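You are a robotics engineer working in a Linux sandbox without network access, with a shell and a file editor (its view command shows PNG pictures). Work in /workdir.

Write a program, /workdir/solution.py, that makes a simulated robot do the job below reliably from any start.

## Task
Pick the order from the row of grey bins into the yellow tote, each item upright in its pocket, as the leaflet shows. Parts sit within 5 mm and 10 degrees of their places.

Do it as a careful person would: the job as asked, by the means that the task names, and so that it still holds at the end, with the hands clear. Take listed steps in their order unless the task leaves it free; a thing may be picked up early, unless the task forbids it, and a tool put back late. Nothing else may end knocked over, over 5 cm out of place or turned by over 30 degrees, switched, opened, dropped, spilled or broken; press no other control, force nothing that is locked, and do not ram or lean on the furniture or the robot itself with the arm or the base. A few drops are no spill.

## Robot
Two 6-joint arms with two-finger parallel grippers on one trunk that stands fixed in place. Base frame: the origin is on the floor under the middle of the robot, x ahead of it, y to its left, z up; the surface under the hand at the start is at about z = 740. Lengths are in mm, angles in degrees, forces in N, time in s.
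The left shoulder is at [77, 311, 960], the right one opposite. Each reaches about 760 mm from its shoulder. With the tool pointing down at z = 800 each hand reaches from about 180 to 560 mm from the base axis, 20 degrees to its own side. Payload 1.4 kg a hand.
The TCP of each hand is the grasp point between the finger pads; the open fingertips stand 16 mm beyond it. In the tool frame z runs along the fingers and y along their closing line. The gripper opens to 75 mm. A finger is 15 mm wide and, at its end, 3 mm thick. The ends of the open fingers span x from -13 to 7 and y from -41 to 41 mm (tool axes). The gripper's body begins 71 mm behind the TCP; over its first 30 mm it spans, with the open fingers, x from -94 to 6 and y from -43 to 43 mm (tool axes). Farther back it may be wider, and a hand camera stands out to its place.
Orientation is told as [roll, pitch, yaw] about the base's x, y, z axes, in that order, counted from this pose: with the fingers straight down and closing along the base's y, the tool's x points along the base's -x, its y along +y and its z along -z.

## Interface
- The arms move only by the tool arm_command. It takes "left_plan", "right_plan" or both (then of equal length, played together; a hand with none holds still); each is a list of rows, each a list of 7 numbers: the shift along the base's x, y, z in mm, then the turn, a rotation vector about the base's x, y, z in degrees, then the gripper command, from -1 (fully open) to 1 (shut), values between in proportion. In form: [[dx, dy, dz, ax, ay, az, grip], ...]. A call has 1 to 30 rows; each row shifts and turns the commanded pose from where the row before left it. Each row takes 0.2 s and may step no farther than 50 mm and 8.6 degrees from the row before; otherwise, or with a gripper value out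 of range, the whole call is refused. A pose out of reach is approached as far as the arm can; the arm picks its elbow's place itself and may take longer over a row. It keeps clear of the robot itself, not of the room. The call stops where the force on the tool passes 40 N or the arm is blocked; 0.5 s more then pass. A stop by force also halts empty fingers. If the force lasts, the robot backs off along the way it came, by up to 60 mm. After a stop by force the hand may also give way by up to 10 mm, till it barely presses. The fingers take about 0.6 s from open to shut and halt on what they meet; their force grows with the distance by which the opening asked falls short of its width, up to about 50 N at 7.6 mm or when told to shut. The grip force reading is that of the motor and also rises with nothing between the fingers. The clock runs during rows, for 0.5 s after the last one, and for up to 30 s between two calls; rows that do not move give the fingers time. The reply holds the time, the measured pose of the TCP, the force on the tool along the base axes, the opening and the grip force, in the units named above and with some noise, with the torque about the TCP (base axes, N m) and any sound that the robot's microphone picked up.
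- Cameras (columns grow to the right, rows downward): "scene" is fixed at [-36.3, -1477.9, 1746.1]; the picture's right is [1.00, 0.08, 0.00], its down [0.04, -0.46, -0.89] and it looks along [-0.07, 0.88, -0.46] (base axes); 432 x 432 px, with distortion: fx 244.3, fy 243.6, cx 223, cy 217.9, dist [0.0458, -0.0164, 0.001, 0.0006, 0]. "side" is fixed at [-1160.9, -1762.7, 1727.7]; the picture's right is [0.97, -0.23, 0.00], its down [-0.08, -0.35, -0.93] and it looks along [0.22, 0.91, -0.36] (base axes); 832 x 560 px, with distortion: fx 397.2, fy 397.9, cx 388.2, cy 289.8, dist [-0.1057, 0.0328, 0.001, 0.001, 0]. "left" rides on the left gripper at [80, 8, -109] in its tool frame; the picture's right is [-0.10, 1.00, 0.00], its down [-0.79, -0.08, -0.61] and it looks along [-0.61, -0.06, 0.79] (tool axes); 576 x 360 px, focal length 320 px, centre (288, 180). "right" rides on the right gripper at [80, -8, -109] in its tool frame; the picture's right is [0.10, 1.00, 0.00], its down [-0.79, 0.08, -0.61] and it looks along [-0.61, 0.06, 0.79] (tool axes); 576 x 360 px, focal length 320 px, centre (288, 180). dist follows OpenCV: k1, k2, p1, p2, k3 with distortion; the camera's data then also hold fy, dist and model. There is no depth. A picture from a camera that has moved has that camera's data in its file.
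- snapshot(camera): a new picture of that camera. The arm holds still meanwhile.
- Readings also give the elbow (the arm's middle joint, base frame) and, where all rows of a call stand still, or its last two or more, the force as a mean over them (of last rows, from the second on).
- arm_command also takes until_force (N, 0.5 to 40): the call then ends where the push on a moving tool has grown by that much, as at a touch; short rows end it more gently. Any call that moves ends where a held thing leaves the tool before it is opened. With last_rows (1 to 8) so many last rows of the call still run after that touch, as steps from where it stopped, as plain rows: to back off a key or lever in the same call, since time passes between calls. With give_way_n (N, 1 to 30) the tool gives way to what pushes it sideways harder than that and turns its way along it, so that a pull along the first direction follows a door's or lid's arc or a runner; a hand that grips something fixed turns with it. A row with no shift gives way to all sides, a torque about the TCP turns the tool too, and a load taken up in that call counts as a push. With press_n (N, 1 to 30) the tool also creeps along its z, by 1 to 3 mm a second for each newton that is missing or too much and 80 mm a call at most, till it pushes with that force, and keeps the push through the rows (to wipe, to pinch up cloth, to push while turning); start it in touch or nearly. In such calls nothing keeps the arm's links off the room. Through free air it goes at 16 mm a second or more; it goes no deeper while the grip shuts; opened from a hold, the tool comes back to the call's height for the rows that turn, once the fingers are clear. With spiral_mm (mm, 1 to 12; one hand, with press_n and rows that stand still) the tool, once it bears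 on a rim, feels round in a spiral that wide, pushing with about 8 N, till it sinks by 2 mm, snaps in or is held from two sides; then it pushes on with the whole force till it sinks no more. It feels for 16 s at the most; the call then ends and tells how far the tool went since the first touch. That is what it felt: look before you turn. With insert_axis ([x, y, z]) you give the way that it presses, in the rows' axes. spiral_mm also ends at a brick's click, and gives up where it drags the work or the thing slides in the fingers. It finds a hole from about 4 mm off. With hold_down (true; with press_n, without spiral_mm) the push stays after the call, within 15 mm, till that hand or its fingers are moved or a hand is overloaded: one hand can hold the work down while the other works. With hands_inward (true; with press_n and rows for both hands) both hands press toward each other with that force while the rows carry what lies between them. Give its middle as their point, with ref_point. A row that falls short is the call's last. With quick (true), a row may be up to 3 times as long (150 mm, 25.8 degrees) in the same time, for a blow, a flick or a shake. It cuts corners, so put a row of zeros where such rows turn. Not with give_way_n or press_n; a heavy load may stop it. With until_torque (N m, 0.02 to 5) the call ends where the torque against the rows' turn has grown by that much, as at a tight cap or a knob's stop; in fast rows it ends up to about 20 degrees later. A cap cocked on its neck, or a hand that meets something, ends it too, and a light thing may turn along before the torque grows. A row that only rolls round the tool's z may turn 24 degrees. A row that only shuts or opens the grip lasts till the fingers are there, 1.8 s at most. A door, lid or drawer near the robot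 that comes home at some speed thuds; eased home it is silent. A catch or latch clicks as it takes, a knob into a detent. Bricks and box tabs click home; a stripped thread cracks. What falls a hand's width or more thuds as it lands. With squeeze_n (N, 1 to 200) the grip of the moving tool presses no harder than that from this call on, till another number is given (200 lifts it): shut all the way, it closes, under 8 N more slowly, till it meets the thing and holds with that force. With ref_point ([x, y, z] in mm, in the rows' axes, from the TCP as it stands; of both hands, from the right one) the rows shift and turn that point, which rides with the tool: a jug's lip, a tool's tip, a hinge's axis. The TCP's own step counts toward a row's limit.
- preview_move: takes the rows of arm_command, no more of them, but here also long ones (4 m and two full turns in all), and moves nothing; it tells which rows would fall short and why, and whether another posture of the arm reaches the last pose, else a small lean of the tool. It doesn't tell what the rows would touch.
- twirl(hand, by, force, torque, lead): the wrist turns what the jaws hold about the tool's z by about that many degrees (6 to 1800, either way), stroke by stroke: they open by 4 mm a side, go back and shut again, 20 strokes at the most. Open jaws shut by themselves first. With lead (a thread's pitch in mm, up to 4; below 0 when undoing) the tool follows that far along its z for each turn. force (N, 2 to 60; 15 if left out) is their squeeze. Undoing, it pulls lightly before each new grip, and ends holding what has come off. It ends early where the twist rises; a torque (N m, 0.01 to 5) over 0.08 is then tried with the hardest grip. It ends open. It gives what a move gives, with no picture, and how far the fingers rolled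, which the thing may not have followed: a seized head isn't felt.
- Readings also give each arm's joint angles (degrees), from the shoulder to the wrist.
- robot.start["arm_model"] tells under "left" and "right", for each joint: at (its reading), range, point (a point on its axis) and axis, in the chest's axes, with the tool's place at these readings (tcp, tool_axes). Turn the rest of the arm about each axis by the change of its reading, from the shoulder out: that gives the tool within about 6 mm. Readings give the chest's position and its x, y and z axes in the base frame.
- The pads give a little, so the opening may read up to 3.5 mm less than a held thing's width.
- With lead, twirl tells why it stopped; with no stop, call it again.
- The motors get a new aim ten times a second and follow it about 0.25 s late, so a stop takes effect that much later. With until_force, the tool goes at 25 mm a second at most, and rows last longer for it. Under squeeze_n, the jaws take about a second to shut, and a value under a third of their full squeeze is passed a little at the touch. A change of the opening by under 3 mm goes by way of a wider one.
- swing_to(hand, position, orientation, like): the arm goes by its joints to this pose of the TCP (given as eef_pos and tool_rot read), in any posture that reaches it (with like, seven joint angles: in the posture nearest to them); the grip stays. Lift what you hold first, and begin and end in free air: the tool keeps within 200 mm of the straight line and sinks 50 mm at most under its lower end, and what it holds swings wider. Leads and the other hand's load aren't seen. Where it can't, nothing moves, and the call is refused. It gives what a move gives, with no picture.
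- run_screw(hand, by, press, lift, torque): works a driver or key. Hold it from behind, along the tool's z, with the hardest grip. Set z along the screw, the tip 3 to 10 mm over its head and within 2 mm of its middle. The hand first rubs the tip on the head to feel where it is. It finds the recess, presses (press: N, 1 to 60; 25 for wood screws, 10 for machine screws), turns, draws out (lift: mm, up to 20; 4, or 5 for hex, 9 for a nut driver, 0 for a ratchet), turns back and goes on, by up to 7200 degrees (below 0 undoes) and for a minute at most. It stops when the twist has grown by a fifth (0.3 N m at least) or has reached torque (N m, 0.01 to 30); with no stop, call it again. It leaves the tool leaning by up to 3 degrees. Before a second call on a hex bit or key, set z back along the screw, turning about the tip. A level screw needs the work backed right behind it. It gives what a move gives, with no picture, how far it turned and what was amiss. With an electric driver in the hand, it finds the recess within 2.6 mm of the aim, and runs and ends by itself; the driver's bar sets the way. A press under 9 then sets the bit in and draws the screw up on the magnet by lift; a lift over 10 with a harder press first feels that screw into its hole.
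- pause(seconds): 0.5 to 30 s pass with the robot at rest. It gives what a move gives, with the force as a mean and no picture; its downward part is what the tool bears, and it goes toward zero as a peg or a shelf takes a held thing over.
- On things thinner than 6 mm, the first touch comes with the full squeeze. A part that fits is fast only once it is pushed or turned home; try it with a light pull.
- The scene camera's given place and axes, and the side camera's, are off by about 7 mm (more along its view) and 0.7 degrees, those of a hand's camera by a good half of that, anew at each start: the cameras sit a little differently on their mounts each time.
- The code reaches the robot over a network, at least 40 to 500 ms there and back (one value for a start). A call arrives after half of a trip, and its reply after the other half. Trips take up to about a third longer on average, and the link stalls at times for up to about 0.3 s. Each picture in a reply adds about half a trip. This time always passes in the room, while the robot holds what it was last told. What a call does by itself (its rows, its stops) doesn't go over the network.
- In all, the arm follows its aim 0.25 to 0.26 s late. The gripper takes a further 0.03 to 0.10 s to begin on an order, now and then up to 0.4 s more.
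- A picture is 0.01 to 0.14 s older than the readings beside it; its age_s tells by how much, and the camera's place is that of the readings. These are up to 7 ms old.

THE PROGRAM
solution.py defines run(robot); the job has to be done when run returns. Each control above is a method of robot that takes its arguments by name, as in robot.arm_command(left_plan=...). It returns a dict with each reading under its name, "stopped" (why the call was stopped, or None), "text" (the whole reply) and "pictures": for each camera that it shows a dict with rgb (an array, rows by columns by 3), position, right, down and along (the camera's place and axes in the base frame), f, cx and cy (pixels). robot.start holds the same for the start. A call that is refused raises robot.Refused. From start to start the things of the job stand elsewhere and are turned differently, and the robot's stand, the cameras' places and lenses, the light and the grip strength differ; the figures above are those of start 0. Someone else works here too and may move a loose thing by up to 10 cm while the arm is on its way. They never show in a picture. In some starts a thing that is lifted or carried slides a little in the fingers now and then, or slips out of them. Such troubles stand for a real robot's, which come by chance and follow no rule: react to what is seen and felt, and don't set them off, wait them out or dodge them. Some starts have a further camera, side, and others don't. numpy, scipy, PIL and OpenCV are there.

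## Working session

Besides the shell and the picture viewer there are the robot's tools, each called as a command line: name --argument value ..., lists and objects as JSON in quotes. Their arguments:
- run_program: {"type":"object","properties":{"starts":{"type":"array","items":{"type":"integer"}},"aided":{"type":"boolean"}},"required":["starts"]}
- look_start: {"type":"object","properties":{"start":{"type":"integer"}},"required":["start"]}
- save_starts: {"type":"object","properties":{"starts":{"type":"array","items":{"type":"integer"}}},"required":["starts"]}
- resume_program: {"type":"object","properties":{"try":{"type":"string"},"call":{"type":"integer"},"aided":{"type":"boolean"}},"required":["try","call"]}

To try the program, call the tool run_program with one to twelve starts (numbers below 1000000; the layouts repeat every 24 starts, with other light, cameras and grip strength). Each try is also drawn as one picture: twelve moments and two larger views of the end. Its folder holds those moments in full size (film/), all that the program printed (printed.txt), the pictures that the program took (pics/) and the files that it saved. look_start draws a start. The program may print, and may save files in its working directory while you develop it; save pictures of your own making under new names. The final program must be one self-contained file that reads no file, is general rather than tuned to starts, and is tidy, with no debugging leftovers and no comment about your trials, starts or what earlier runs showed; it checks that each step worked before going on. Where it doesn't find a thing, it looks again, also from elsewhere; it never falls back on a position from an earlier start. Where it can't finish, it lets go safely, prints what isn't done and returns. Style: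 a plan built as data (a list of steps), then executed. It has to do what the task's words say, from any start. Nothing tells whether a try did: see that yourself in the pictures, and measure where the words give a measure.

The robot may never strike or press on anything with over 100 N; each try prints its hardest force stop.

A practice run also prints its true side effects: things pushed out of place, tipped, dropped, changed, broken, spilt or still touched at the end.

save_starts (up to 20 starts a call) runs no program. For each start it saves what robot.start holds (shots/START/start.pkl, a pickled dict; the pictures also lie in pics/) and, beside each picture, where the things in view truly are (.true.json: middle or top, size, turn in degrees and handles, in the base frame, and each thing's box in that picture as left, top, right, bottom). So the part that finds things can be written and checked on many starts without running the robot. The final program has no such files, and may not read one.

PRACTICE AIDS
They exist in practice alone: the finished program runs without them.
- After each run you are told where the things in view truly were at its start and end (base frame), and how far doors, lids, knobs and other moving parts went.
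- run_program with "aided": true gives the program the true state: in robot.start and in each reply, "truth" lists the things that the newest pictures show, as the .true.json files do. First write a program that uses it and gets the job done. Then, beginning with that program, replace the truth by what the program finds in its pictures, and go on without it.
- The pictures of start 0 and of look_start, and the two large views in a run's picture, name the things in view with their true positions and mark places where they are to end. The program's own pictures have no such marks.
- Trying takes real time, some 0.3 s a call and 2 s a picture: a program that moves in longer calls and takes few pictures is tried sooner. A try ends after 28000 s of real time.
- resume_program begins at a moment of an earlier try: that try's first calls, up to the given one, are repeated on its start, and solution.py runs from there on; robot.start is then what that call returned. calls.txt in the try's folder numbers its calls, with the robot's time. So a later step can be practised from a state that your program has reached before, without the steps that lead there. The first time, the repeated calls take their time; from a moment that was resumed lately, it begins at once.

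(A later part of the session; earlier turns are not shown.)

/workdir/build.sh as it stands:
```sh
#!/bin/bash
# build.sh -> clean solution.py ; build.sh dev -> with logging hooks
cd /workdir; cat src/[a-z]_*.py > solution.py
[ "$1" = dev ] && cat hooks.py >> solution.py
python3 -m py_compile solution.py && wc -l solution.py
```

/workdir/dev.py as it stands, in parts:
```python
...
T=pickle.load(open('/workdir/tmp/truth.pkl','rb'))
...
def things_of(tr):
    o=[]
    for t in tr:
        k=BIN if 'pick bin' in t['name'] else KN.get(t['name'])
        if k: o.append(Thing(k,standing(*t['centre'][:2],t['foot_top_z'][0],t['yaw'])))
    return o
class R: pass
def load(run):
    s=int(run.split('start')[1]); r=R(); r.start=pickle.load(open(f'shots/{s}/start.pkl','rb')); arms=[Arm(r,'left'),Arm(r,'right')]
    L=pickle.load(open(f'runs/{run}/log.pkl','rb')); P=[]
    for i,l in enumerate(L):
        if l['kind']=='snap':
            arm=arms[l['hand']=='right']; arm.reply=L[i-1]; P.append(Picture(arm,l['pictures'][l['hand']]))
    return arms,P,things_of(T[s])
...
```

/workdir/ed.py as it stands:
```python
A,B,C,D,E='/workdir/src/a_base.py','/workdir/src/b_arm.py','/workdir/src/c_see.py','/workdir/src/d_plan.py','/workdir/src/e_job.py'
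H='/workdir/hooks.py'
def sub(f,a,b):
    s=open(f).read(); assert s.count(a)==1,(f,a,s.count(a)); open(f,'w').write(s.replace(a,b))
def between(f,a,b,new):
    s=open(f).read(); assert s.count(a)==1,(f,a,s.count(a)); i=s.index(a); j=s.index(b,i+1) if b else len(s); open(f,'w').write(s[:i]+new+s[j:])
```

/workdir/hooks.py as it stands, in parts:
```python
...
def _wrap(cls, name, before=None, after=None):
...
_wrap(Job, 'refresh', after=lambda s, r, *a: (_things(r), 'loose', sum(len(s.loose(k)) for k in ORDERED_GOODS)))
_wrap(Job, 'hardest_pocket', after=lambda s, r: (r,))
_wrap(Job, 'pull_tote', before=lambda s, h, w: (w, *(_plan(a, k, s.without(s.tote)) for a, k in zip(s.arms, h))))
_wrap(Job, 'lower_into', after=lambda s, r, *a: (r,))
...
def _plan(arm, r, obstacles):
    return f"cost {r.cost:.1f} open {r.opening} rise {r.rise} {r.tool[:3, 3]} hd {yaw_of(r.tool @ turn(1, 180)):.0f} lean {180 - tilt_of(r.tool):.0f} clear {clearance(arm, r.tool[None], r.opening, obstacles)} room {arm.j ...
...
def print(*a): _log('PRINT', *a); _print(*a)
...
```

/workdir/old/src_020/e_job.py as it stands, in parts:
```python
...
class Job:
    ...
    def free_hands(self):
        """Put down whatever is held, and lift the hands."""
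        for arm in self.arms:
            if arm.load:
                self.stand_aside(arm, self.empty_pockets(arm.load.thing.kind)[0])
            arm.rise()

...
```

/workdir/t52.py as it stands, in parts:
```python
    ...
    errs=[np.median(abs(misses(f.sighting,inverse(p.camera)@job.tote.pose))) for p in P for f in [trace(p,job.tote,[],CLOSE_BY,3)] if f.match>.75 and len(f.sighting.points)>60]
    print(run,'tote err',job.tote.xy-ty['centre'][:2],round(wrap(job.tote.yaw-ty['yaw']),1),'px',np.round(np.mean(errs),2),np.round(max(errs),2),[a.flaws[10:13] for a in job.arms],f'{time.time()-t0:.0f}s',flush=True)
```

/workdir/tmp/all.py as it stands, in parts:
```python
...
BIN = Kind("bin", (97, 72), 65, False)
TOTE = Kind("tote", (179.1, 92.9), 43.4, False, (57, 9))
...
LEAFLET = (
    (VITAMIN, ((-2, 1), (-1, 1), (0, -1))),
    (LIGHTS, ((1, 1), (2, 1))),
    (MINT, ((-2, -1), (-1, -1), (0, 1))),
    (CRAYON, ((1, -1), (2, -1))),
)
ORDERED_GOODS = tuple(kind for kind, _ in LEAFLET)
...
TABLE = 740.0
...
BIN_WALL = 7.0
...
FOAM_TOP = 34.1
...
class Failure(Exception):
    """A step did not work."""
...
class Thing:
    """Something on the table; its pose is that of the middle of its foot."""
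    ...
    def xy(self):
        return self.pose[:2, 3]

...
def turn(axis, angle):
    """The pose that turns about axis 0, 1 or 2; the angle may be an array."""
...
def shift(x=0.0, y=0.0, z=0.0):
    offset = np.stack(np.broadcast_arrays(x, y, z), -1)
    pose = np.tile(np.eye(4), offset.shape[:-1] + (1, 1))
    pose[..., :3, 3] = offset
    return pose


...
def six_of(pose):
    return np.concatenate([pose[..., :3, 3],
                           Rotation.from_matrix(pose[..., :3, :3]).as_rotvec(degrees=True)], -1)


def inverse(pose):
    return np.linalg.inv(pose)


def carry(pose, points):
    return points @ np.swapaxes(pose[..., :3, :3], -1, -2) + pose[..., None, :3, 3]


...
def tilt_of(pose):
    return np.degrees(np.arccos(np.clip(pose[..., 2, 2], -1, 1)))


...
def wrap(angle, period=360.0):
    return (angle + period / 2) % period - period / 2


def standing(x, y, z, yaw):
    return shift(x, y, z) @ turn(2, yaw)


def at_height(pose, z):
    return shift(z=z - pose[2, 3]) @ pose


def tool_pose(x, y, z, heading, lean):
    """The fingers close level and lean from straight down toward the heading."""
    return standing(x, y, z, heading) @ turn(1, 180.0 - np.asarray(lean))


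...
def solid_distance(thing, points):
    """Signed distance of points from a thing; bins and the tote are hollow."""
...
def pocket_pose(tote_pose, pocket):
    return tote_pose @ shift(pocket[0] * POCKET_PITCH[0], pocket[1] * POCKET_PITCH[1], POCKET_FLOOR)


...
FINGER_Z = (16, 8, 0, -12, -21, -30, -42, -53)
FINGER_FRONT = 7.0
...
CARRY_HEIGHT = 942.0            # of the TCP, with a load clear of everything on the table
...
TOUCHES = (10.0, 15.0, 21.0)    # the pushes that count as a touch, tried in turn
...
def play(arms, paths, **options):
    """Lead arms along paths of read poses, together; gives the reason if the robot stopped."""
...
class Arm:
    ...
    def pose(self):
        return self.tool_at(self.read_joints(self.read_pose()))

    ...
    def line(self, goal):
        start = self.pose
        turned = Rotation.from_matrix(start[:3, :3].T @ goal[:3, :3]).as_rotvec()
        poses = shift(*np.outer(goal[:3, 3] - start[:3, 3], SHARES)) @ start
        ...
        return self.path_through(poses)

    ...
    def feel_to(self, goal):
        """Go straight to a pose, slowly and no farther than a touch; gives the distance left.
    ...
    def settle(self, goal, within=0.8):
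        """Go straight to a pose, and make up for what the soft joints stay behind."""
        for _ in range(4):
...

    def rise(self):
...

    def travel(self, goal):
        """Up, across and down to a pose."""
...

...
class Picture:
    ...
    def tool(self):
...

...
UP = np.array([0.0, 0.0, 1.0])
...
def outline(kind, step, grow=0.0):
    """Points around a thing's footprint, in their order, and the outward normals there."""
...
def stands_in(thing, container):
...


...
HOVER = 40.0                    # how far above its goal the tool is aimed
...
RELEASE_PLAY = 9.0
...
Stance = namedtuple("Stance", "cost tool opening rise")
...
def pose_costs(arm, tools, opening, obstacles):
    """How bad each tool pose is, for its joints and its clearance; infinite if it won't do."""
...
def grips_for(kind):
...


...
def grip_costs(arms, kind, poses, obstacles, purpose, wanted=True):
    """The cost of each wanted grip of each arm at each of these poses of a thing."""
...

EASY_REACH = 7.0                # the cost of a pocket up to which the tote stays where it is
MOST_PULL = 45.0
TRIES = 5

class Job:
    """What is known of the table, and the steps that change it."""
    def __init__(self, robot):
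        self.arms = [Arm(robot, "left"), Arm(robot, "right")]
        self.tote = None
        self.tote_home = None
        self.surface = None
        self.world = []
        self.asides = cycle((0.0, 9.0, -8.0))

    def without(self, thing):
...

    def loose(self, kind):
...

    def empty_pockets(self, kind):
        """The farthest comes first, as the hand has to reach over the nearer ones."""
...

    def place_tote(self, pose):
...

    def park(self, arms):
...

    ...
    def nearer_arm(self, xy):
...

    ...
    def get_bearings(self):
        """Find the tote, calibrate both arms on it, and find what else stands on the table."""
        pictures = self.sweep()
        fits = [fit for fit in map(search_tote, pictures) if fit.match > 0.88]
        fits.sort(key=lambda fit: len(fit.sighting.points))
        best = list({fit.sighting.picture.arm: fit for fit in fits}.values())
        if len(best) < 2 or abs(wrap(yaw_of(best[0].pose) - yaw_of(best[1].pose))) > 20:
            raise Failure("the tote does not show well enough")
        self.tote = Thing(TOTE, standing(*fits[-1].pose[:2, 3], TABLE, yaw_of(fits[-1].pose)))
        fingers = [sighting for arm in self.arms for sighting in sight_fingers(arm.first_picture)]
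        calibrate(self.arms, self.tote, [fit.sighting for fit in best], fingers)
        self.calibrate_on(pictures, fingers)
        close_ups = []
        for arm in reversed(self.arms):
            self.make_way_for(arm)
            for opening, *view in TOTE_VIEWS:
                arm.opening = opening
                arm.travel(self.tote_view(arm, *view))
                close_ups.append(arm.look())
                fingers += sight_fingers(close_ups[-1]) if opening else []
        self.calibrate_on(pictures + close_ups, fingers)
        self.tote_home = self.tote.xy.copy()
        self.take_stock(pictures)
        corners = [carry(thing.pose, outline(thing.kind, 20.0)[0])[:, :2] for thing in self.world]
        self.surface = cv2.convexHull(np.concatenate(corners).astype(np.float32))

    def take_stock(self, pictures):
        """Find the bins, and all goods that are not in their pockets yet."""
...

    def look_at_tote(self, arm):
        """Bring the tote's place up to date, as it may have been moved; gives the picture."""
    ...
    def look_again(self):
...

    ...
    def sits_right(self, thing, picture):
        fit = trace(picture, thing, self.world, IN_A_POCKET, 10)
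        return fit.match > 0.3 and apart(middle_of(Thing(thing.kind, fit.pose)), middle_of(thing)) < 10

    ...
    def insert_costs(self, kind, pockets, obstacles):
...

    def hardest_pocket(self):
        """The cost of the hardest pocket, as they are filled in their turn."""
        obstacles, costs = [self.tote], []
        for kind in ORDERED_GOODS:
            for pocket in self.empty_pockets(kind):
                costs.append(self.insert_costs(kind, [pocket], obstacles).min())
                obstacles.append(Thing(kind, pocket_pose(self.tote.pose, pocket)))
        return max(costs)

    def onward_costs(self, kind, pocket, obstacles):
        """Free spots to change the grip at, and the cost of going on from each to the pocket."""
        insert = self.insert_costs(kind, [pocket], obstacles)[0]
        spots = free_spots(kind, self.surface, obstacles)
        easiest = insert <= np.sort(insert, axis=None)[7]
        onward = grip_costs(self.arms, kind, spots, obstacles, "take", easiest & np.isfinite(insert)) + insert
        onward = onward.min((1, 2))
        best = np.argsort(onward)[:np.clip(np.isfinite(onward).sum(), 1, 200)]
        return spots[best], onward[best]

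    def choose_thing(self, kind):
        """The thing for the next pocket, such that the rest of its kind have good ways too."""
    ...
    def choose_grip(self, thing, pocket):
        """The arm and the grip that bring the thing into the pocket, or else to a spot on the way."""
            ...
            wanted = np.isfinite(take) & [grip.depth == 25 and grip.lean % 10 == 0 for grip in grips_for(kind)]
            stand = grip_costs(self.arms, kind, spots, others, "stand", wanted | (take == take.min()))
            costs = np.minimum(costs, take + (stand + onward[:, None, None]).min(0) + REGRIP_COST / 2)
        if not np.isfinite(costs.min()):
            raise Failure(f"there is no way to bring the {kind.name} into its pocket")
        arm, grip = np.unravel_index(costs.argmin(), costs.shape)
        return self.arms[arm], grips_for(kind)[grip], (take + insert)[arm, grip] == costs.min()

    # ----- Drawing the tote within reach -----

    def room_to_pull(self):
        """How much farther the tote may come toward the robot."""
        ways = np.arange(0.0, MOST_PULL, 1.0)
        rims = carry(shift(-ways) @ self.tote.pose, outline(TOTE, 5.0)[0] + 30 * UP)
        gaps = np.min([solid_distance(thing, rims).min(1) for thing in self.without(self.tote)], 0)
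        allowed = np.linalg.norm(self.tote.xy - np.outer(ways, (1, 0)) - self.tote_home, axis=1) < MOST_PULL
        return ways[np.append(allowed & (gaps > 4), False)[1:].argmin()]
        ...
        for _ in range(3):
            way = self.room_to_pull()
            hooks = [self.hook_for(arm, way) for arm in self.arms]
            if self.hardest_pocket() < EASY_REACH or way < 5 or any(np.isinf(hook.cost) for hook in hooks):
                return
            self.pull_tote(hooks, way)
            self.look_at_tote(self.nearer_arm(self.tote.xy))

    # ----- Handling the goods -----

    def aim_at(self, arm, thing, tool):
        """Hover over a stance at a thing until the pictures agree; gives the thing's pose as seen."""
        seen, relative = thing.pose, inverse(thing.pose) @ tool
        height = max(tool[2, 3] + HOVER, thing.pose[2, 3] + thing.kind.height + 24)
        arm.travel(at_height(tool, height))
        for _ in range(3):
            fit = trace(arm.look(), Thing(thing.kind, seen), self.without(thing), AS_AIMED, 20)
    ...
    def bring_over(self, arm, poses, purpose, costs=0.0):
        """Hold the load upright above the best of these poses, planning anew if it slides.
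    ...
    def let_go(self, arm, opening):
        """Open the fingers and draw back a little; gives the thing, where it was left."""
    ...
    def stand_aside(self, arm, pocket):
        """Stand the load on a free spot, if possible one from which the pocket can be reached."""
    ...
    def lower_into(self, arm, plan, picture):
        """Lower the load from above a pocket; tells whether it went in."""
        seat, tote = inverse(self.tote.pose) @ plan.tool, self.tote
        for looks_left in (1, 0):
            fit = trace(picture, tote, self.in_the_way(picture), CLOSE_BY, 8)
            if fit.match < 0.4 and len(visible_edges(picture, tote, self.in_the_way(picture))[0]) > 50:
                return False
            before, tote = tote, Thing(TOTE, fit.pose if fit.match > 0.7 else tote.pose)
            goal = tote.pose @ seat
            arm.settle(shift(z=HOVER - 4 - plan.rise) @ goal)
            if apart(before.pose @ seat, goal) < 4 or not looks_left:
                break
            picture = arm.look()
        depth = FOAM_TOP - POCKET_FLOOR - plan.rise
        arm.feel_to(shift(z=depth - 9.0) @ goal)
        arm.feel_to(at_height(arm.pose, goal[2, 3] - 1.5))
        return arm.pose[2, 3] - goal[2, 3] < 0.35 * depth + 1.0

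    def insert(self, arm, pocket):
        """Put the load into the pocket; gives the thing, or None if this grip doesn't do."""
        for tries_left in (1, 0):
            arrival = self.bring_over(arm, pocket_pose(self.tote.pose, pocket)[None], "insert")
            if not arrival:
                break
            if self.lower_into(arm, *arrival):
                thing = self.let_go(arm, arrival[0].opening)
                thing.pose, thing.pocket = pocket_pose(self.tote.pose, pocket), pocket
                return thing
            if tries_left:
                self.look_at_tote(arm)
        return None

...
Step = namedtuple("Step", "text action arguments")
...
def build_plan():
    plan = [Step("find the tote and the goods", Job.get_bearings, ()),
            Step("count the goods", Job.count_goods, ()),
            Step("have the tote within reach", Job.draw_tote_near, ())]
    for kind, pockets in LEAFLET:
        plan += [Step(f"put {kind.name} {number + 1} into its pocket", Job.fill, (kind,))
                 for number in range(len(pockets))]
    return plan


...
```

```bash
cd /workdir && python3 - <<'EOF'
from ed import *
sub(E,'''EASY_REACH = 7.0                # the cost of a pocket up to which the tote stays where it is
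MOST_PULL = 45.0
''','''EASY_REACH = 6.0                # the cost of a pocket up to which tote and bins stay where they are
MOST_PULL = 44.0
HOOK_PLAY = 3.0
''')
sub(E,"        self.tote_home = None\n","        self.homes = None\n")
sub(E,'''        self.tote_home = self.tote.xy.copy()
        self.take_stock(pictures)
''','''        self.take_stock(pictures)
        self.homes = np.array([box.xy for box in [self.tote, *self.loose(BIN)]])
''')
between(E,'    def hardest_pocket(self):','    def onward_costs(','''    def hardest_pocket(self, obstacles):
        """The cost of the hardest pocket, as they are filled in their turn."""
        costs = []
        for kind in ORDERED_GOODS:
            obstacles = [thing for thing in obstacles if thing.kind is not kind]
            for pocket in self.empty_pockets(kind):
                costs.append(self.insert_costs(kind, [pocket], obstacles).min())
                obstacles.append(Thing(kind, pocket_pose(self.tote.pose, pocket)))
        return max(costs)

''')
between(E,'    # ----- Drawing the tote within reach -----','    # ----- Handling the goods -----','''    # ----- Bringing the pockets within reach -----

    def outside(self, box):
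        return [thing for thing in self.world if not stands_in(thing, box)]

    def room_to_pull(self, box):
        """How much farther the tote or a bin may come toward the robot."""
        ways = np.arange(0.0, MOST_PULL, 1.0)
        rims = carry(shift(-ways) @ box.pose, outline(box.kind, 5.0)[0] + 30 * UP)
        gaps = np.min([solid_distance(thing, rims).min(1) for thing in self.outside(box)], 0)
        home = self.homes[np.linalg.norm(self.homes - box.xy, axis=1).argmin()]
        allowed = np.linalg.norm(box.xy - np.outer(ways, (1, 0)) - home, axis=1) < MOST_PULL
        return ways[np.append(allowed & ((gaps > 4) | (gaps > gaps[0])), False)[1:].argmin()]

    def hook_for(self, arm, box, way, places, depth):
        """A stance with the shut fingers just inside the near wall, at one of these places along it."""
        frame = standing(*box.xy, TABLE + box.kind.height - depth, wrap(box.yaw + 90, 180))
        along, twist, lean = np.reshape(np.meshgrid(places, np.arange(-30, 46, 15), np.arange(0, 46, 2)), (3, -1))
        inside = HOOK_PLAY + depth * np.tan(np.radians(lean)) + BIN_WALL - box.kind.half[1]
        tools = (frame @ tool_pose(inside, along * arm.side, 0.0, -twist * arm.side, lean)
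                 @ shift(-FINGER_FRONT, 0.0, -FINGER_Z[0]))
        costs = [pose_costs(arm, shift(-part) @ tools, 0.0, self.outside(box) if part else self.without(box))
                 for part in np.linspace(0, way, 4)]
        costs = np.max(costs, 0) + lean / 15 + abs(along - np.mean(places)) / 30
        return Stance(costs.min(), tools[costs.argmin()], 0.0, 0.0)

    def pull(self, box):
        """Pull the tote with both hands, or a bin with one; tells whether there was a way to."""
        way = self.room_to_pull(box)
        if box is self.tote:
            arms, places, depth = self.arms, np.arange(100, 161, 10), TOTE.height - FOAM_TOP
        else:
            arms, places, depth = [self.nearer_arm(box.xy)], np.arange(-40, 41, 5), 18.0
        hooks = [self.hook_for(arm, box, way, places, depth) for arm in arms]
        if way < 5 or any(np.isinf(hook.cost) for hook in hooks):
            return False
        self.park(self.arms)
        for arm, hook in zip(arms, hooks):
            arm.opening = hook.opening
            arm.travel(shift(z=HOVER + depth) @ hook.tool)
            arm.settle(shift(z=depth + 6) @ hook.tool)
            if arm.feel_to(shift(z=-2.0) @ hook.tool) > 10:
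                raise Failure(f"the fingers did not get into the {box.kind.name}")
        goals = [shift(-way - HOOK_PLAY) @ arm.pose for arm in arms]
        for _ in range(2):
            play(arms, [arm.line(goal) for arm, goal in zip(arms, goals)], until_force=TOUCHES[-1])
        for offset in (shift(6.0, 0.0, 3.0), shift(z=HOVER)):
            play(arms, [arm.line(offset @ arm.pose) for arm in arms])
        if box is self.tote:
            self.place_tote(shift(-0.7 * way) @ box.pose)
            self.look_at_tote(self.nearer_arm(box.xy))
        else:
            self.look_again()
        return True

    def ease_reach(self):
        """While some pocket is hard to get at, draw a bin that is in the way, or the tote, nearer."""
        for _ in range(5):
            hardest = self.hardest_pocket(self.world)
            if hardest < EASY_REACH:
                return
            in_the_way = [box for box in self.loose(BIN) if self.hardest_pocket(self.outside(box)) < hardest - 2]
            if not any(self.pull(box) for box in [*in_the_way, self.tote]):
                return

''')
sub(E,'Step("have the tote within reach", Job.draw_tote_near, ())','Step("have the pockets within reach", Job.ease_reach, ())')
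sub(E,'''        return arm.pose[2, 3] - goal[2, 3] < 0.35 * depth + 1.0
''','''        aside, high = np.split((arm.pose - goal)[:3, 3], [2])
        twisted = np.linalg.norm(six_of(inverse(goal) @ arm.pose)[3:])
        return high[0] < 0.35 * depth + 1.0 and np.linalg.norm(aside) < 6.0 and twisted < 2.2
''')
sub(E,'''        for tries_left in (1, 0):
            arrival = self.bring_over(arm, pocket_pose''','''        for tries_left in (2, 1, 0):
            arrival = self.bring_over(arm, pocket_pose''')
sub(E,'''            if tries_left:
                self.look_at_tote(arm)
''','''            arm.misgivings.append(arrival[0].tool)
            if tries_left:
                self.look_at_tote(arm)
''')
sub(E,'fit.match > 0.3 and apart','fit.match > 0.55 and apart')
sub(H,"_wrap(Job, 'hardest_pocket', after=lambda s, r: (r,))","_wrap(Job, 'hardest_pocket', after=lambda s, r, o: (len(o), round(r, 1)))")
sub(H,"""_wrap(Job, 'pull_tote', before=lambda s, h, w: (w, *(_plan(a, k, s.without(s.tote)) for a, k in zip(s.arms, h))))""","""_wrap(Job, 'hook_for', after=lambda s, r, a, b, w, *k: (b.kind.name, b.xy, w, _plan(a, r, s.without(b))))""")
EOF
cat > t28.py <<'EOF'
from dev import *
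for s in map(int,sys.argv[1:]):
    r=R(); r.start=pickle.load(open(f'shots/{s}/start.pkl','rb')); j=Job(r); j.world=things_of(T[s]); j.tote=[t for t in j.world if t.kind is TOTE][0]
    j.surface=cv2.convexHull(np.concatenate([carry(t.pose,outline(t.kind,20.)[0])[:,:2] for t in j.world]).astype('f4')); o=[]; t0=time.time(); j.homes=np.array([b.xy for b in [j.tote,*j.loose(BIN)]])
    def pull(box):
        way=j.room_to_pull(box)
        arms,places,depth=(j.arms,np.arange(100,161,10),9.3) if box is j.tote else ([j.nearer_arm(box.xy)],np.arange(-40,41,5),18.)
        hooks=[j.hook_for(a,box,way,places,depth) for a in arms]
        if way<5 or any(np.isinf(h.cost) for h in hooks): o.append(f'NO{box.kind.name}{way}'); return False
        o.append(f'[{j.hardest_pocket(j.world):.1f}]PULL {box.kind.name}{way:.0f}'+''.join(f'({180-tilt_of(h.tool):.0f},{h.cost:.0f},{h.tool[1,3]-box.xy[1]:.0f})' for h in hooks))
        for t in [t for t in j.world if stands_in(t,box)]: t.pose=shift(-0.8*way)@t.pose
        return True
    j.pull=pull; j.ease_reach(); o.append(f'[{j.hardest_pocket(j.world):.1f}]')
    for kind,ps in LEAFLET:
        for _ in ps:
            if not j.loose(kind): o.append('?'); continue
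            t,p=j.choose_thing(kind); oth=j.without(t)
            tk=grip_costs(j.arms,kind,t.pose[None],oth,'take')[0]; ins=grip_costs(j.arms,kind,pocket_pose(j.tote.pose,p)[None],oth,'insert')[0]
            try: a,g,d=j.choose_grip(t,p); i=(j.arms.index(a),grips_for(kind).index(g)); o.append(f"{a.name[0]}{g.lean}/{g.depth}{'' if d else 'R'}:{tk[i]:.0f}+{ins[i] if d else ins.min():.0f}")
            except Failure: o.append(f'FAIL:{tk.min():.0f}+{ins.min():.0f}')
            t.pocket=p; t.pose=pocket_pose(j.tote.pose,p)
    print(s,' '.join(o),f'{time.time()-t0:.0f}s',flush=True)
EOF
python3 t28.py 1 8 0 2 3 & python3 t28.py 17 12 5 4 6; wait
```

```text
17 [inf]PULL tote43(36,3,131)(32,2,-131) [9.1]PULL tote9(28,2,130)(24,2,-130) NOtote2.0 [8.7] l60/25:1+1 l60/12:3+5 l50/12:1+3 r60/12:3+2 r55/18:3+2 r65/12:2+9 l40/25:1+1 l55/18:2+3 r45/25:2+1 r40/12:2+3 18s
1 [10.9]PULL tote31(18,1,129)(30,5,-162) [inf]PULL bin43(8,1,2) [4.5] l50/25:1+1 l45/12:3+1 l25/25:1+1 l60/12:4+4 l55/6:4+4 l45/18:1+2 l25/18:1+1 r40/25R:1+1 r40/25:2+2 r55/6:6+6 22s
12 [7.3]PULL tote43(22,2,127)(24,2,-133) [3.5] l50/25:1+1 l40/25:0+1 l40/18:2+1 r45/18:1+1 r50/18:1+2 r60/6:5+4 l35/25:1+1 l25/25:1+1 r30/25:0+1 r40/12:1+3 14s
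8 [inf]PULL tote39(28,3,131)(38,3,-140) [10.0]PULL tote7(22,2,121)(32,2,-138) NOtote2.0 [7.3] l55/18:2+2 l55/32:2+1 l45/18:6+1 r60/12:3+3 l0/32R:0+7 l65/6:3+7 l40/25:1+1 l40/25:2+1 r45/6:3+3 r35/32R:0+4 19s
5 [3.4] l40/25:0+1 l35/18:1+1 l40/25:2+0 r40/25:1+1 l10/32R:0+2 r50/12:2+2 l35/25:1+1 l20/25:1+0 r20/25:0+0 r40/12:1+3 12s
0 [3.5] l40/25:0+0 l35/25:0+1 l25/25:1+1 r50/25:3+1 r55/6:4+4 l45/18:1+2 l25/18:2+1 r65/25:2+6 r40/12:5+1 l45/6:3+5 10s
2 [3.4] l45/25:1+1 r55/18:1+2 l40/25:1+1 r45/32:1+1 r45/12:4+2 r50/25:1+3 l30/25:1+0 r45/12:3+2 r30/18:1+1 r20/12:1+3 10s
4 [3.5] l40/25:0+1 l35/25:0+0 l45/25:1+1 l10/32:0+0 l25/25:1+1 r25/25:0+1 r20/25:1+0 r15/25:1+0 r60/12:6+3 r45/12:2+4 17s
6 [5.4] l55/25:1+1 l60/12:2+4 l45/12:3+2 r55/6:4+3 l45/32R:1+2 r60/12:2+5 r60/25:3+3 r60/6:5+4 r35/18:1+1 r30/6:6+5 8s
3 [2.0] l35/25:0+1 l35/25:0+1 l20/18:2+0 l35/25:2+1 l45/6:4+3 l35/25:1+2 l5/12:2+1 l55/6:4+3 l30/18:1+1 r40/32:1+1 14s
```

```bash
cd /workdir && python3 - <<'EOF'
from ed import *
between(E,'    def recover(self):','Step = namedtuple','''    def free_hands(self):
        """Put down whatever is held: on a free spot, or failing that where it was taken."""
        for arm in self.arms:
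            try:
                if arm.load:
                    self.stand_aside(arm, self.empty_pockets(arm.load.thing.kind)[0])
            except Failure as trouble:
                print(trouble)
            if arm.load:
                tool = arm.load.thing.pose @ arm.load.hold
                arm.travel(at_height(tool, CARRY_HEIGHT))
                arm.feel_to(shift(z=-4.0) @ tool)
                self.let_go(arm, arm.load.width + RELEASE_PLAY)
            arm.rise()

    def recover(self):
        """After some trouble, free the hands and see how things stand now."""
        self.free_hands()
        if self.world:
            self.look_again()

    def clear_hands(self):
        self.free_hands()
        self.park(self.arms)


''')
EOF
./build.sh dev
```

```text
1775 solution.py
```

run_program --starts '[5,1,12,26,31,33,35,38]' --aided true

```text
start 5: the program ran to its end; ended at 772 s after 495 calls; force stops 0; side effects: none; picture: runs/022_start5/film.png
truly, at the start (base frame, mm): order tote middle [597.0, -34.0, 762.0], turned -82.0 degrees; mint tin middle [338.0, -61.0, 787.0], turned -97.0 degrees; mint tin middle [415.0, -136.0, 787.0], turned 138.0 degrees; vitamin jar middle [389.0, 280.0, 787.0], turned -89.0 degrees; crayon box middle [386.0, -503.0, 786.0], turned 69.0 degrees; crayon box middle [515.0, -273.0, 786.0], turned 145.0 degrees; vitamin jar middle [321.0, 285.0, 787.0], turned -97.0 degrees; vitamin jar middle [525.0, 446.0, 783.0], turned -145.0 degrees; mint tin middle [407.0, -60.0, 787.0], turned -41.0 degrees; fairy light box middle [533.0, 237.0, 785.0], turned -173.0 degrees; fairy light box middle [339.0, 96.0, 789.0], turned 160.0 degrees; liquorice tin middle [339.0, -147.0, 787.0], turned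 -136.0 degrees; zinc jar middle [326.0, 370.0, 787.0], turned -74.0 degrees; third pick bin middle [373.0, -101.0, 772.0], turned -89.0 degrees; fourth pick bin middle [378.0, -350.0, 772.0], turned -90.0 degrees; first pick bin middle [358.0, 327.0, 772.0], turned -94.0 degrees
truly, at the end (base frame, mm): order tote middle [597.0, -34.0, 762.0], turned -82.0 degrees; mint tin middle [546.0, 28.0, 789.0], turned -127.0 degrees; mint tin middle [639.0, -26.0, 789.0], turned 133.0 degrees; vitamin jar middle [553.0, -39.0, 789.0], turned -130.0 degrees; crayon box middle [563.0, -108.0, 792.0], turned 98.0 degrees; crayon box middle [574.0, -175.0, 792.0], turned 98.0 degrees; vitamin jar middle [619.0, 108.0, 789.0], turned -97.0 degrees; vitamin jar middle [629.0, 41.0, 789.0], turned -160.0 degrees; mint tin middle [534.0, 96.0, 789.0], turned -63.0 degrees; fairy light box middle [648.0, -95.0, 791.0], turned 98.0 degrees; fairy light box middle [660.0, -164.0, 791.0], turned -172.0 degrees; zinc jar middle [326.0, 370.0, 787.0], turned -74.0 degrees; chalk box middle [411.0, -395.0, 786.0], turned -86.0 degrees; fourth pick bin middle [378.0, -350.0, 772.0], turned -90.0 degrees; first pick bin middle [358.0, 327.0, 772.0], turned -94.0 degrees; liquorice tin middle [339.0, -147.0, 787.0], turned -136.0 degrees
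put mint tin 3 into its pocket: the mint tin slipped out of the fingers

start 1: the program ran to its end; ended at 971 s after 582 calls; force stops 0; side effects: none; picture: runs/022_start1/film.png
truly, at the start (base frame, mm): order tote middle [667.0, 143.0, 762.0], turned -89.0 degrees; mint tin middle [432.0, 58.0, 787.0], turned -100.0 degrees; mint tin middle [673.0, -179.0, 783.0], turned -41.0 degrees; vitamin jar middle [457.0, 464.0, 787.0], turned -33.0 degrees; crayon box middle [431.0, -133.0, 790.0], turned 146.0 degrees; crayon box middle [361.0, -330.0, 786.0], turned 176.0 degrees; vitamin jar middle [466.0, 567.0, 787.0], turned -31.0 degrees; vitamin jar middle [710.0, 453.0, 783.0], turned 122.0 degrees; mint tin middle [501.0, 54.0, 787.0], turned -45.0 degrees; fairy light box middle [413.0, 347.0, 789.0], turned -168.0 degrees; fairy light box middle [368.0, 260.0, 789.0], turned 48.0 degrees; zinc jar middle [386.0, 549.0, 787.0], turned -51.0 degrees; chalk box middle [461.0, -245.0, 786.0], turned -86.0 degrees; fourth pick bin middle [428.0, -200.0, 772.0], turned -90.0 degrees; first pick bin middle [432.0, 521.0, 772.0], turned -71.0 degrees; second pick bin middle [402.0, 292.0, 772.0], turned -88.0 degrees
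truly, at the end (base frame, mm): order tote middle [628.0, 143.0, 762.0], turned -88.0 degrees; mint tin middle [669.0, 146.0, 789.0], turned -79.0 degrees; mint tin middle [579.0, 278.0, 789.0], turned 91.0 degrees; vitamin jar middle [583.0, 143.0, 789.0], turned -156.0 degrees; crayon box middle [586.0, 75.0, 792.0], turned 92.0 degrees; crayon box middle [588.0, 5.0, 792.0], turned 92.0 degrees; vitamin jar middle [665.0, 283.0, 789.0], turned -59.0 degrees; vitamin jar middle [668.0, 215.0, 789.0], turned 98.0 degrees; mint tin middle [581.0, 212.0, 789.0], turned -52.0 degrees; fairy light box middle [672.0, 77.0, 791.0], turned -88.0 degrees; fairy light box middle [674.0, 8.0, 791.0], turned 93.0 degrees; first pick bin middle [432.0, 521.0, 772.0], turned -71.0 degrees; second pick bin middle [402.0, 292.0, 772.0], turned -88.0 degrees; bulb box middle [436.0, 250.0, 783.0], turned -87.0 degrees; chalk box middle [461.0, -245.0, 786.0], turned -86.0 degrees; balm middle [450.0, -725.0, 771.0], turned -90.0 degrees

start 12: the program ran to its end; ended at 1262 s after 759 calls; force stops 0; side effects: none; picture: runs/022_start12/film.png
truly, at the start (base frame, mm): order tote middle [663.0, -3.0, 762.0], turned -88.0 degrees; mint tin middle [383.0, -75.0, 787.0], turned -91.0 degrees; mint tin middle [471.0, -173.0, 787.0], turned -144.0 degrees; vitamin jar middle [577.0, 399.0, 783.0], turned 170.0 degrees; crayon box middle [520.0, -371.0, 790.0], turned -98.0 degrees; crayon box middle [645.0, -322.0, 786.0], turned -66.0 degrees; vitamin jar middle [373.0, 329.0, 787.0], turned -94.0 degrees; vitamin jar middle [576.0, 241.0, 783.0], turned 99.0 degrees; mint tin middle [451.0, -67.0, 787.0], turned -36.0 degrees; fairy light box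 middle [462.0, 140.0, 789.0], turned -17.0 degrees; fairy light box middle [394.0, 185.0, 789.0], turned 91.0 degrees; liquorice tin middle [391.0, -160.0, 787.0], turned -131.0 degrees; zinc jar middle [373.0, 415.0, 787.0], turned -70.0 degrees; third pick bin middle [421.0, -111.0, 772.0], turned -83.0 degrees; first pick bin middle [407.0, 374.0, 772.0], turned -91.0 degrees; bulb box middle [464.0, 78.0, 783.0], turned -88.0 degrees
truly, at the end (base frame, mm): order tote middle [627.0, 0.0, 762.0], turned -86.0 degrees; mint tin middle [425.0, -127.0, 766.0], turned 64.0 degrees; mint tin middle [669.0, 3.0, 789.0], turned -146.0 degrees; vitamin jar middle [664.0, 72.0, 789.0], turned 127.0 degrees; crayon box middle [520.0, -371.0, 790.0], turned -98.0 degrees; crayon box middle [645.0, -322.0, 786.0], turned -66.0 degrees; vitamin jar middle [583.0, -4.0, 789.0], turned -95.0 degrees; vitamin jar middle [661.0, 142.0, 789.0], turned 90.0 degrees; mint tin middle [580.0, 66.0, 789.0], turned -92.0 degrees; fairy light box middle [678.0, -134.0, 791.0], turned -86.0 degrees; fairy light box middle [674.0, -66.0, 791.0], turned 94.0 degrees; zinc jar middle [373.0, 415.0, 787.0], turned -70.0 degrees; first pick bin middle [407.0, 374.0, 772.0], turned -91.0 degrees; fourth pick bin middle [515.0, -438.0, 772.0], turned -80.0 degrees; chalk box middle [554.0, -476.0, 786.0], turned -76.0 degrees; liquorice tin middle [391.0, -162.0, 787.0], turned -130.0 degrees
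put mint tin 1 into its pocket: the mint tin slipped out of the fingers
put mint tin 3 into its pocket: the mint tin slipped out of the fingers
put mint tin 3 into its pocket: no mint tin is to be seen
put mint tin 3 into its pocket: no mint tin is to be seen
put mint tin 3 into its pocket: no mint tin is to be seen
put mint tin 3 into its pocket: no mint tin is to be seen
Not done: put mint tin 3 into its pocket
Not done: put crayon box 1 into its pocket
Not done: put crayon box 2 into its pocket

start 26: the program ran to its end; ended at 657 s after 407 calls; force stops 0; side effects: none; picture: runs/022_start26/film.png
truly, at the start (base frame, mm): order tote middle [626.0, -44.0, 762.0], turned -90.0 degrees; mint tin middle [383.0, -121.0, 787.0], turned -93.0 degrees; mint tin middle [601.0, -336.0, 783.0], turned 23.0 degrees; vitamin jar middle [417.0, 231.0, 787.0], turned 33.0 degrees; crayon box middle [464.0, -553.0, 786.0], turned -15.0 degrees; crayon box middle [375.0, -533.0, 786.0], turned -171.0 degrees; vitamin jar middle [602.0, 225.0, 783.0], turned 3.0 degrees; vitamin jar middle [442.0, 327.0, 787.0], turned -132.0 degrees; mint tin middle [465.0, -140.0, 787.0], turned 157.0 degrees; fairy light box middle [454.0, 113.0, 789.0], turned 131.0 degrees; fairy light box middle [401.0, 31.0, 789.0], turned 178.0 degrees; zinc jar middle [373.0, 324.0, 787.0], turned -69.0 degrees; first pick bin middle [408.0, 284.0, 772.0], turned -89.0 degrees; chalk box middle [461.0, -445.0, 786.0], turned -86.0 degrees; fourth pick bin middle [428.0, -400.0, 772.0], turned -90.0 degrees; liquorice tin middle [388.0, -207.0, 787.0], turned -132.0 degrees
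truly, at the end (base frame, mm): order tote middle [626.0, -44.0, 762.0], turned -90.0 degrees; mint tin middle [584.0, 95.0, 789.0], turned -118.0 degrees; mint tin middle [583.0, 24.0, 789.0], turned 97.0 degrees; vitamin jar middle [670.0, 23.0, 789.0], turned -23.0 degrees; crayon box middle [581.0, -183.0, 792.0], turned 90.0 degrees; crayon box middle [582.0, -113.0, 792.0], turned -90.0 degrees; vitamin jar middle [669.0, 94.0, 789.0], turned 28.0 degrees; vitamin jar middle [582.0, -42.0, 789.0], turned 175.0 degrees; mint tin middle [668.0, -44.0, 789.0], turned 150.0 degrees; fairy light box middle [668.0, -180.0, 791.0], turned 90.0 degrees; fairy light box middle [668.0, -114.0, 791.0], turned 180.0 degrees; chalk box middle [461.0, -445.0, 786.0], turned -86.0 degrees; fourth pick bin middle [428.0, -400.0, 772.0], turned -90.0 degrees; first pick bin middle [408.0, 284.0, 772.0], turned -89.0 degrees; liquorice tin middle [388.0, -207.0, 787.0], turned -132.0 degrees; third pick bin middle [420.0, -159.0, 772.0], turned -85.0 degrees

start 31: the program ran to its end; ended at 923 s after 495 calls; force stops 0; side effects: none; picture: runs/022_start31/film.png
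truly, at the start (base frame, mm): order tote middle [651.0, 92.0, 762.0], turned -89.0 degrees; mint tin middle [434.0, -51.0, 787.0], turned -127.0 degrees; vitamin jar middle [575.0, 514.0, 783.0], turned -158.0 degrees; crayon box middle [608.0, -121.0, 786.0], turned -4.0 degrees; crayon box middle [521.0, -433.0, 786.0], turned 61.0 degrees; vitamin jar middle [332.0, 368.0, 783.0], turned -65.0 degrees; vitamin jar middle [668.0, 373.0, 783.0], turned -76.0 degrees; fairy light box middle [456.0, 241.0, 789.0], turned -180.0 degrees; fairy light box middle [397.0, 169.0, 789.0], turned -90.0 degrees; chalk box middle [461.0, -294.0, 786.0], turned -86.0 degrees; zinc jar middle [393.0, 481.0, 787.0], turned -70.0 degrees; fourth pick bin middle [428.0, -250.0, 772.0], turned -90.0 degrees; first pick bin middle [428.0, 440.0, 772.0], turned -90.0 degrees; second pick bin middle [431.0, 215.0, 772.0], turned -90.0 degrees
truly, at the end (base frame, mm): order tote middle [651.0, 92.0, 762.0], turned -89.0 degrees; mint tin middle [693.0, 93.0, 789.0], turned -88.0 degrees; mint tin middle [606.0, 161.0, 789.0], turned -170.0 degrees; vitamin jar middle [691.0, 161.0, 789.0], turned 165.0 degrees; crayon box middle [609.0, 21.0, 792.0], turned 92.0 degrees; crayon box middle [609.0, -46.0, 792.0], turned 91.0 degrees; vitamin jar middle [609.0, 90.0, 789.0], turned -81.0 degrees; vitamin jar middle [690.0, 231.0, 789.0], turned -120.0 degrees; mint tin middle [604.0, 230.0, 789.0], turned -55.0 degrees; fairy light box middle [694.0, 24.0, 791.0], turned -178.0 degrees; fairy light box middle [694.0, -44.0, 791.0], turned -89.0 degrees; first pick bin middle [428.0, 440.0, 772.0], turned -90.0 degrees; chalk box middle [461.0, -294.0, 786.0], turned -86.0 degrees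; fourth pick bin middle [428.0, -250.0, 772.0], turned -90.0 degrees; second pick bin middle [431.0, 215.0, 772.0], turned -90.0 degrees; balm middle [450.0, -775.0, 771.0], turned -90.0 degrees
put mint tin 2 into its pocket: the left arm did not arrive (it fell short)

start 33: the program ran to its end; ended at 523 s after 358 calls; force stops 0; side effects: none; picture: runs/022_start33/film.png
truly, at the start (base frame, mm): order tote middle [629.0, 109.0, 762.0], turned -88.0 degrees; mint tin middle [394.0, 26.0, 787.0], turned -30.0 degrees; mint tin middle [469.0, -65.0, 787.0], turned -124.0 degrees; vitamin jar middle [465.0, 451.0, 787.0], turned -74.0 degrees; crayon box middle [425.0, -214.0, 790.0], turned -65.0 degrees; crayon box middle [555.0, -128.0, 786.0], turned 46.0 degrees; vitamin jar middle [393.0, 409.0, 787.0], turned 168.0 degrees; vitamin jar middle [658.0, 385.0, 783.0], turned 96.0 degrees; mint tin middle [471.0, 20.0, 787.0], turned -42.0 degrees; fairy light box middle [575.0, 367.0, 785.0], turned 45.0 degrees; fairy light box middle [374.0, 288.0, 789.0], turned 53.0 degrees; chalk box middle [442.0, -316.0, 786.0], turned -94.0 degrees; bulb box middle [442.0, 195.0, 783.0], turned -85.0 degrees; second pick bin middle [406.0, 236.0, 772.0], turned -86.0 degrees; fourth pick bin middle [415.0, -268.0, 772.0], turned -98.0 degrees; zinc jar middle [380.0, 521.0, 787.0], turned -58.0 degrees
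truly, at the end (base frame, mm): order tote middle [629.0, 109.0, 762.0], turned -88.0 degrees; vitamin jar middle [667.0, 247.0, 789.0], turned -104.0 degrees; crayon box middle [425.0, -214.0, 790.0], turned -65.0 degrees; vitamin jar middle [586.0, 109.0, 789.0], turned 164.0 degrees; vitamin jar middle [670.0, 178.0, 789.0], turned 85.0 degrees; fairy light box middle [575.0, 367.0, 785.0], turned 45.0 degrees; first pick bin middle [422.0, 488.0, 772.0], turned -79.0 degrees; chalk box middle [442.0, -316.0, 786.0], turned -94.0 degrees; fourth pick bin middle [415.0, -268.0, 772.0], turned -98.0 degrees; second pick bin middle [406.0, 236.0, 772.0], turned -86.0 degrees; balm middle [450.0, -775.0, 771.0], turned -90.0 degrees
put fairy light box 1 into its pocket: there is no way to bring the fairy light box into its pocket
put fairy light box 1 into its pocket: there is no way to bring the fairy light box into its pocket
put fairy light box 1 into its pocket: there is no way to bring the fairy light box into its pocket
put fairy light box 1 into its pocket: there is no way to bring the fairy light box into its pocket
put fairy light box 1 into its pocket: there is no way to bring the fairy light box into its pocket
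Not done: put fairy light box 1 into its pocket
Not done: put fairy light box 2 into its pocket
Not done: put mint tin 1 into its pocket
Not done: put mint tin 2 into its pocket
Not done: put mint tin 3 into its pocket
Not done: put crayon box 1 into its pocket
Not done: put crayon box 2 into its pocket

start 35: the program ran to its end; ended at 779 s after 456 calls; force stops 0; side effects: none; picture: runs/022_start35/film.png
truly, at the start (base frame, mm): order tote middle [612.0, -3.0, 762.0], turned -95.0 degrees; mint tin middle [345.0, -71.0, 787.0], turned -102.0 degrees; mint tin middle [405.0, -177.0, 787.0], turned -3.0 degrees; vitamin jar middle [568.0, 268.0, 783.0], turned -17.0 degrees; crayon box middle [614.0, -286.0, 786.0], turned 137.0 degrees; crayon box middle [401.0, -462.0, 786.0], turned 5.0 degrees; vitamin jar middle [481.0, 274.0, 783.0], turned 27.0 degrees; vitamin jar middle [335.0, 320.0, 787.0], turned 12.0 degrees; mint tin middle [533.0, -239.0, 783.0], turned 66.0 degrees; fairy light box middle [390.0, 136.0, 789.0], turned -58.0 degrees; fairy light box middle [343.0, 64.0, 789.0], turned -90.0 degrees; zinc jar middle [333.0, 392.0, 787.0], turned -77.0 degrees; chalk box middle [396.0, -394.0, 786.0], turned -81.0 degrees; fourth pick bin middle [359.0, -353.0, 772.0], turned -85.0 degrees; first pick bin middle [362.0, 347.0, 772.0], turned -97.0 degrees; liquorice tin middle [337.0, -157.0, 787.0], turned -141.0 degrees
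truly, at the end (base frame, mm): order tote middle [612.0, -3.0, 762.0], turned -95.0 degrees; mint tin middle [654.0, -5.0, 789.0], turned -88.0 degrees; mint tin middle [576.0, 69.0, 789.0], turned 7.0 degrees; vitamin jar middle [659.0, 62.0, 789.0], turned 32.0 degrees; crayon box middle [564.0, -69.0, 792.0], turned -97.0 degrees; crayon box middle [556.0, -137.0, 792.0], turned 85.0 degrees; vitamin jar middle [666.0, 132.0, 789.0], turned 51.0 degrees; vitamin jar middle [568.0, 1.0, 789.0], turned 26.0 degrees; mint tin middle [580.0, 137.0, 789.0], turned 53.0 degrees; fairy light box middle [641.0, -146.0, 791.0], turned -95.0 degrees; fairy light box middle [648.0, -77.0, 791.0], turned -94.0 degrees; chalk box middle [396.0, -394.0, 786.0], turned -81.0 degrees; fourth pick bin middle [359.0, -353.0, 772.0], turned -85.0 degrees; first pick bin middle [362.0, 347.0, 772.0], turned -97.0 degrees; liquorice tin middle [337.0, -157.0, 787.0], turned -141.0 degrees; third pick bin middle [375.0, -114.0, 772.0], turned -94.0 degrees
put vitamin jar 1 into its pocket: the vitamin jar slipped out of the fingers

start 38: the program ran to its end; ended at 833 s after 493 calls; force stops 0; side effects: none; picture: runs/022_start38/film.png
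truly, at the start (base frame, mm): order tote middle [589.0, 132.0, 762.0], turned -93.0 degrees; mint tin middle [535.0, -216.0, 783.0], turned 44.0 degrees; mint tin middle [404.0, -61.0, 787.0], turned -119.0 degrees; vitamin jar middle [541.0, 475.0, 783.0], turned -179.0 degrees; crayon box middle [342.0, -262.0, 790.0], turned 54.0 degrees; crayon box middle [489.0, -438.0, 786.0], turned -40.0 degrees; vitamin jar middle [406.0, 397.0, 787.0], turned 23.0 degrees; vitamin jar middle [673.0, 404.0, 783.0], turned 56.0 degrees; mint tin middle [324.0, 45.0, 787.0], turned -111.0 degrees; fairy light box middle [327.0, 270.0, 789.0], turned -94.0 degrees; fairy light box middle [320.0, 182.0, 789.0], turned -94.0 degrees; bulb box middle [388.0, 182.0, 783.0], turned -91.0 degrees; second pick bin middle [357.0, 226.0, 772.0], turned -93.0 degrees; chalk box middle [411.0, -295.0, 786.0], turned -86.0 degrees; third pick bin middle [368.0, -21.0, 772.0], turned -84.0 degrees; fourth pick bin middle [378.0, -250.0, 772.0], turned -90.0 degrees
truly, at the end (base frame, mm): order tote middle [589.0, 132.0, 762.0], turned -93.0 degrees; mint tin middle [549.0, 205.0, 789.0], turned 35.0 degrees; mint tin middle [553.0, 271.0, 789.0], turned -104.0 degrees; vitamin jar middle [638.0, 269.0, 789.0], turned 146.0 degrees; crayon box middle [544.0, 67.0, 792.0], turned -93.0 degrees; crayon box middle [537.0, -4.0, 792.0], turned 87.0 degrees; vitamin jar middle [544.0, 135.0, 789.0], turned -93.0 degrees; vitamin jar middle [634.0, 199.0, 789.0], turned 53.0 degrees; mint tin middle [631.0, 131.0, 789.0], turned -83.0 degrees; fairy light box middle [627.0, 60.0, 791.0], turned -93.0 degrees; fairy light box middle [623.0, -7.0, 791.0], turned -3.0 degrees; zinc jar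 middle [344.0, 506.0, 787.0], turned -69.0 degrees; first pick bin middle [379.0, 466.0, 772.0], turned -89.0 degrees; chalk box middle [411.0, -295.0, 786.0], turned -86.0 degrees; fourth pick bin middle [378.0, -250.0, 772.0], turned -90.0 degrees; second pick bin middle [357.0, 226.0, 772.0], turned -93.0 degrees
put crayon box 1 into its pocket: the right arm did not arrive (it fell short)
```

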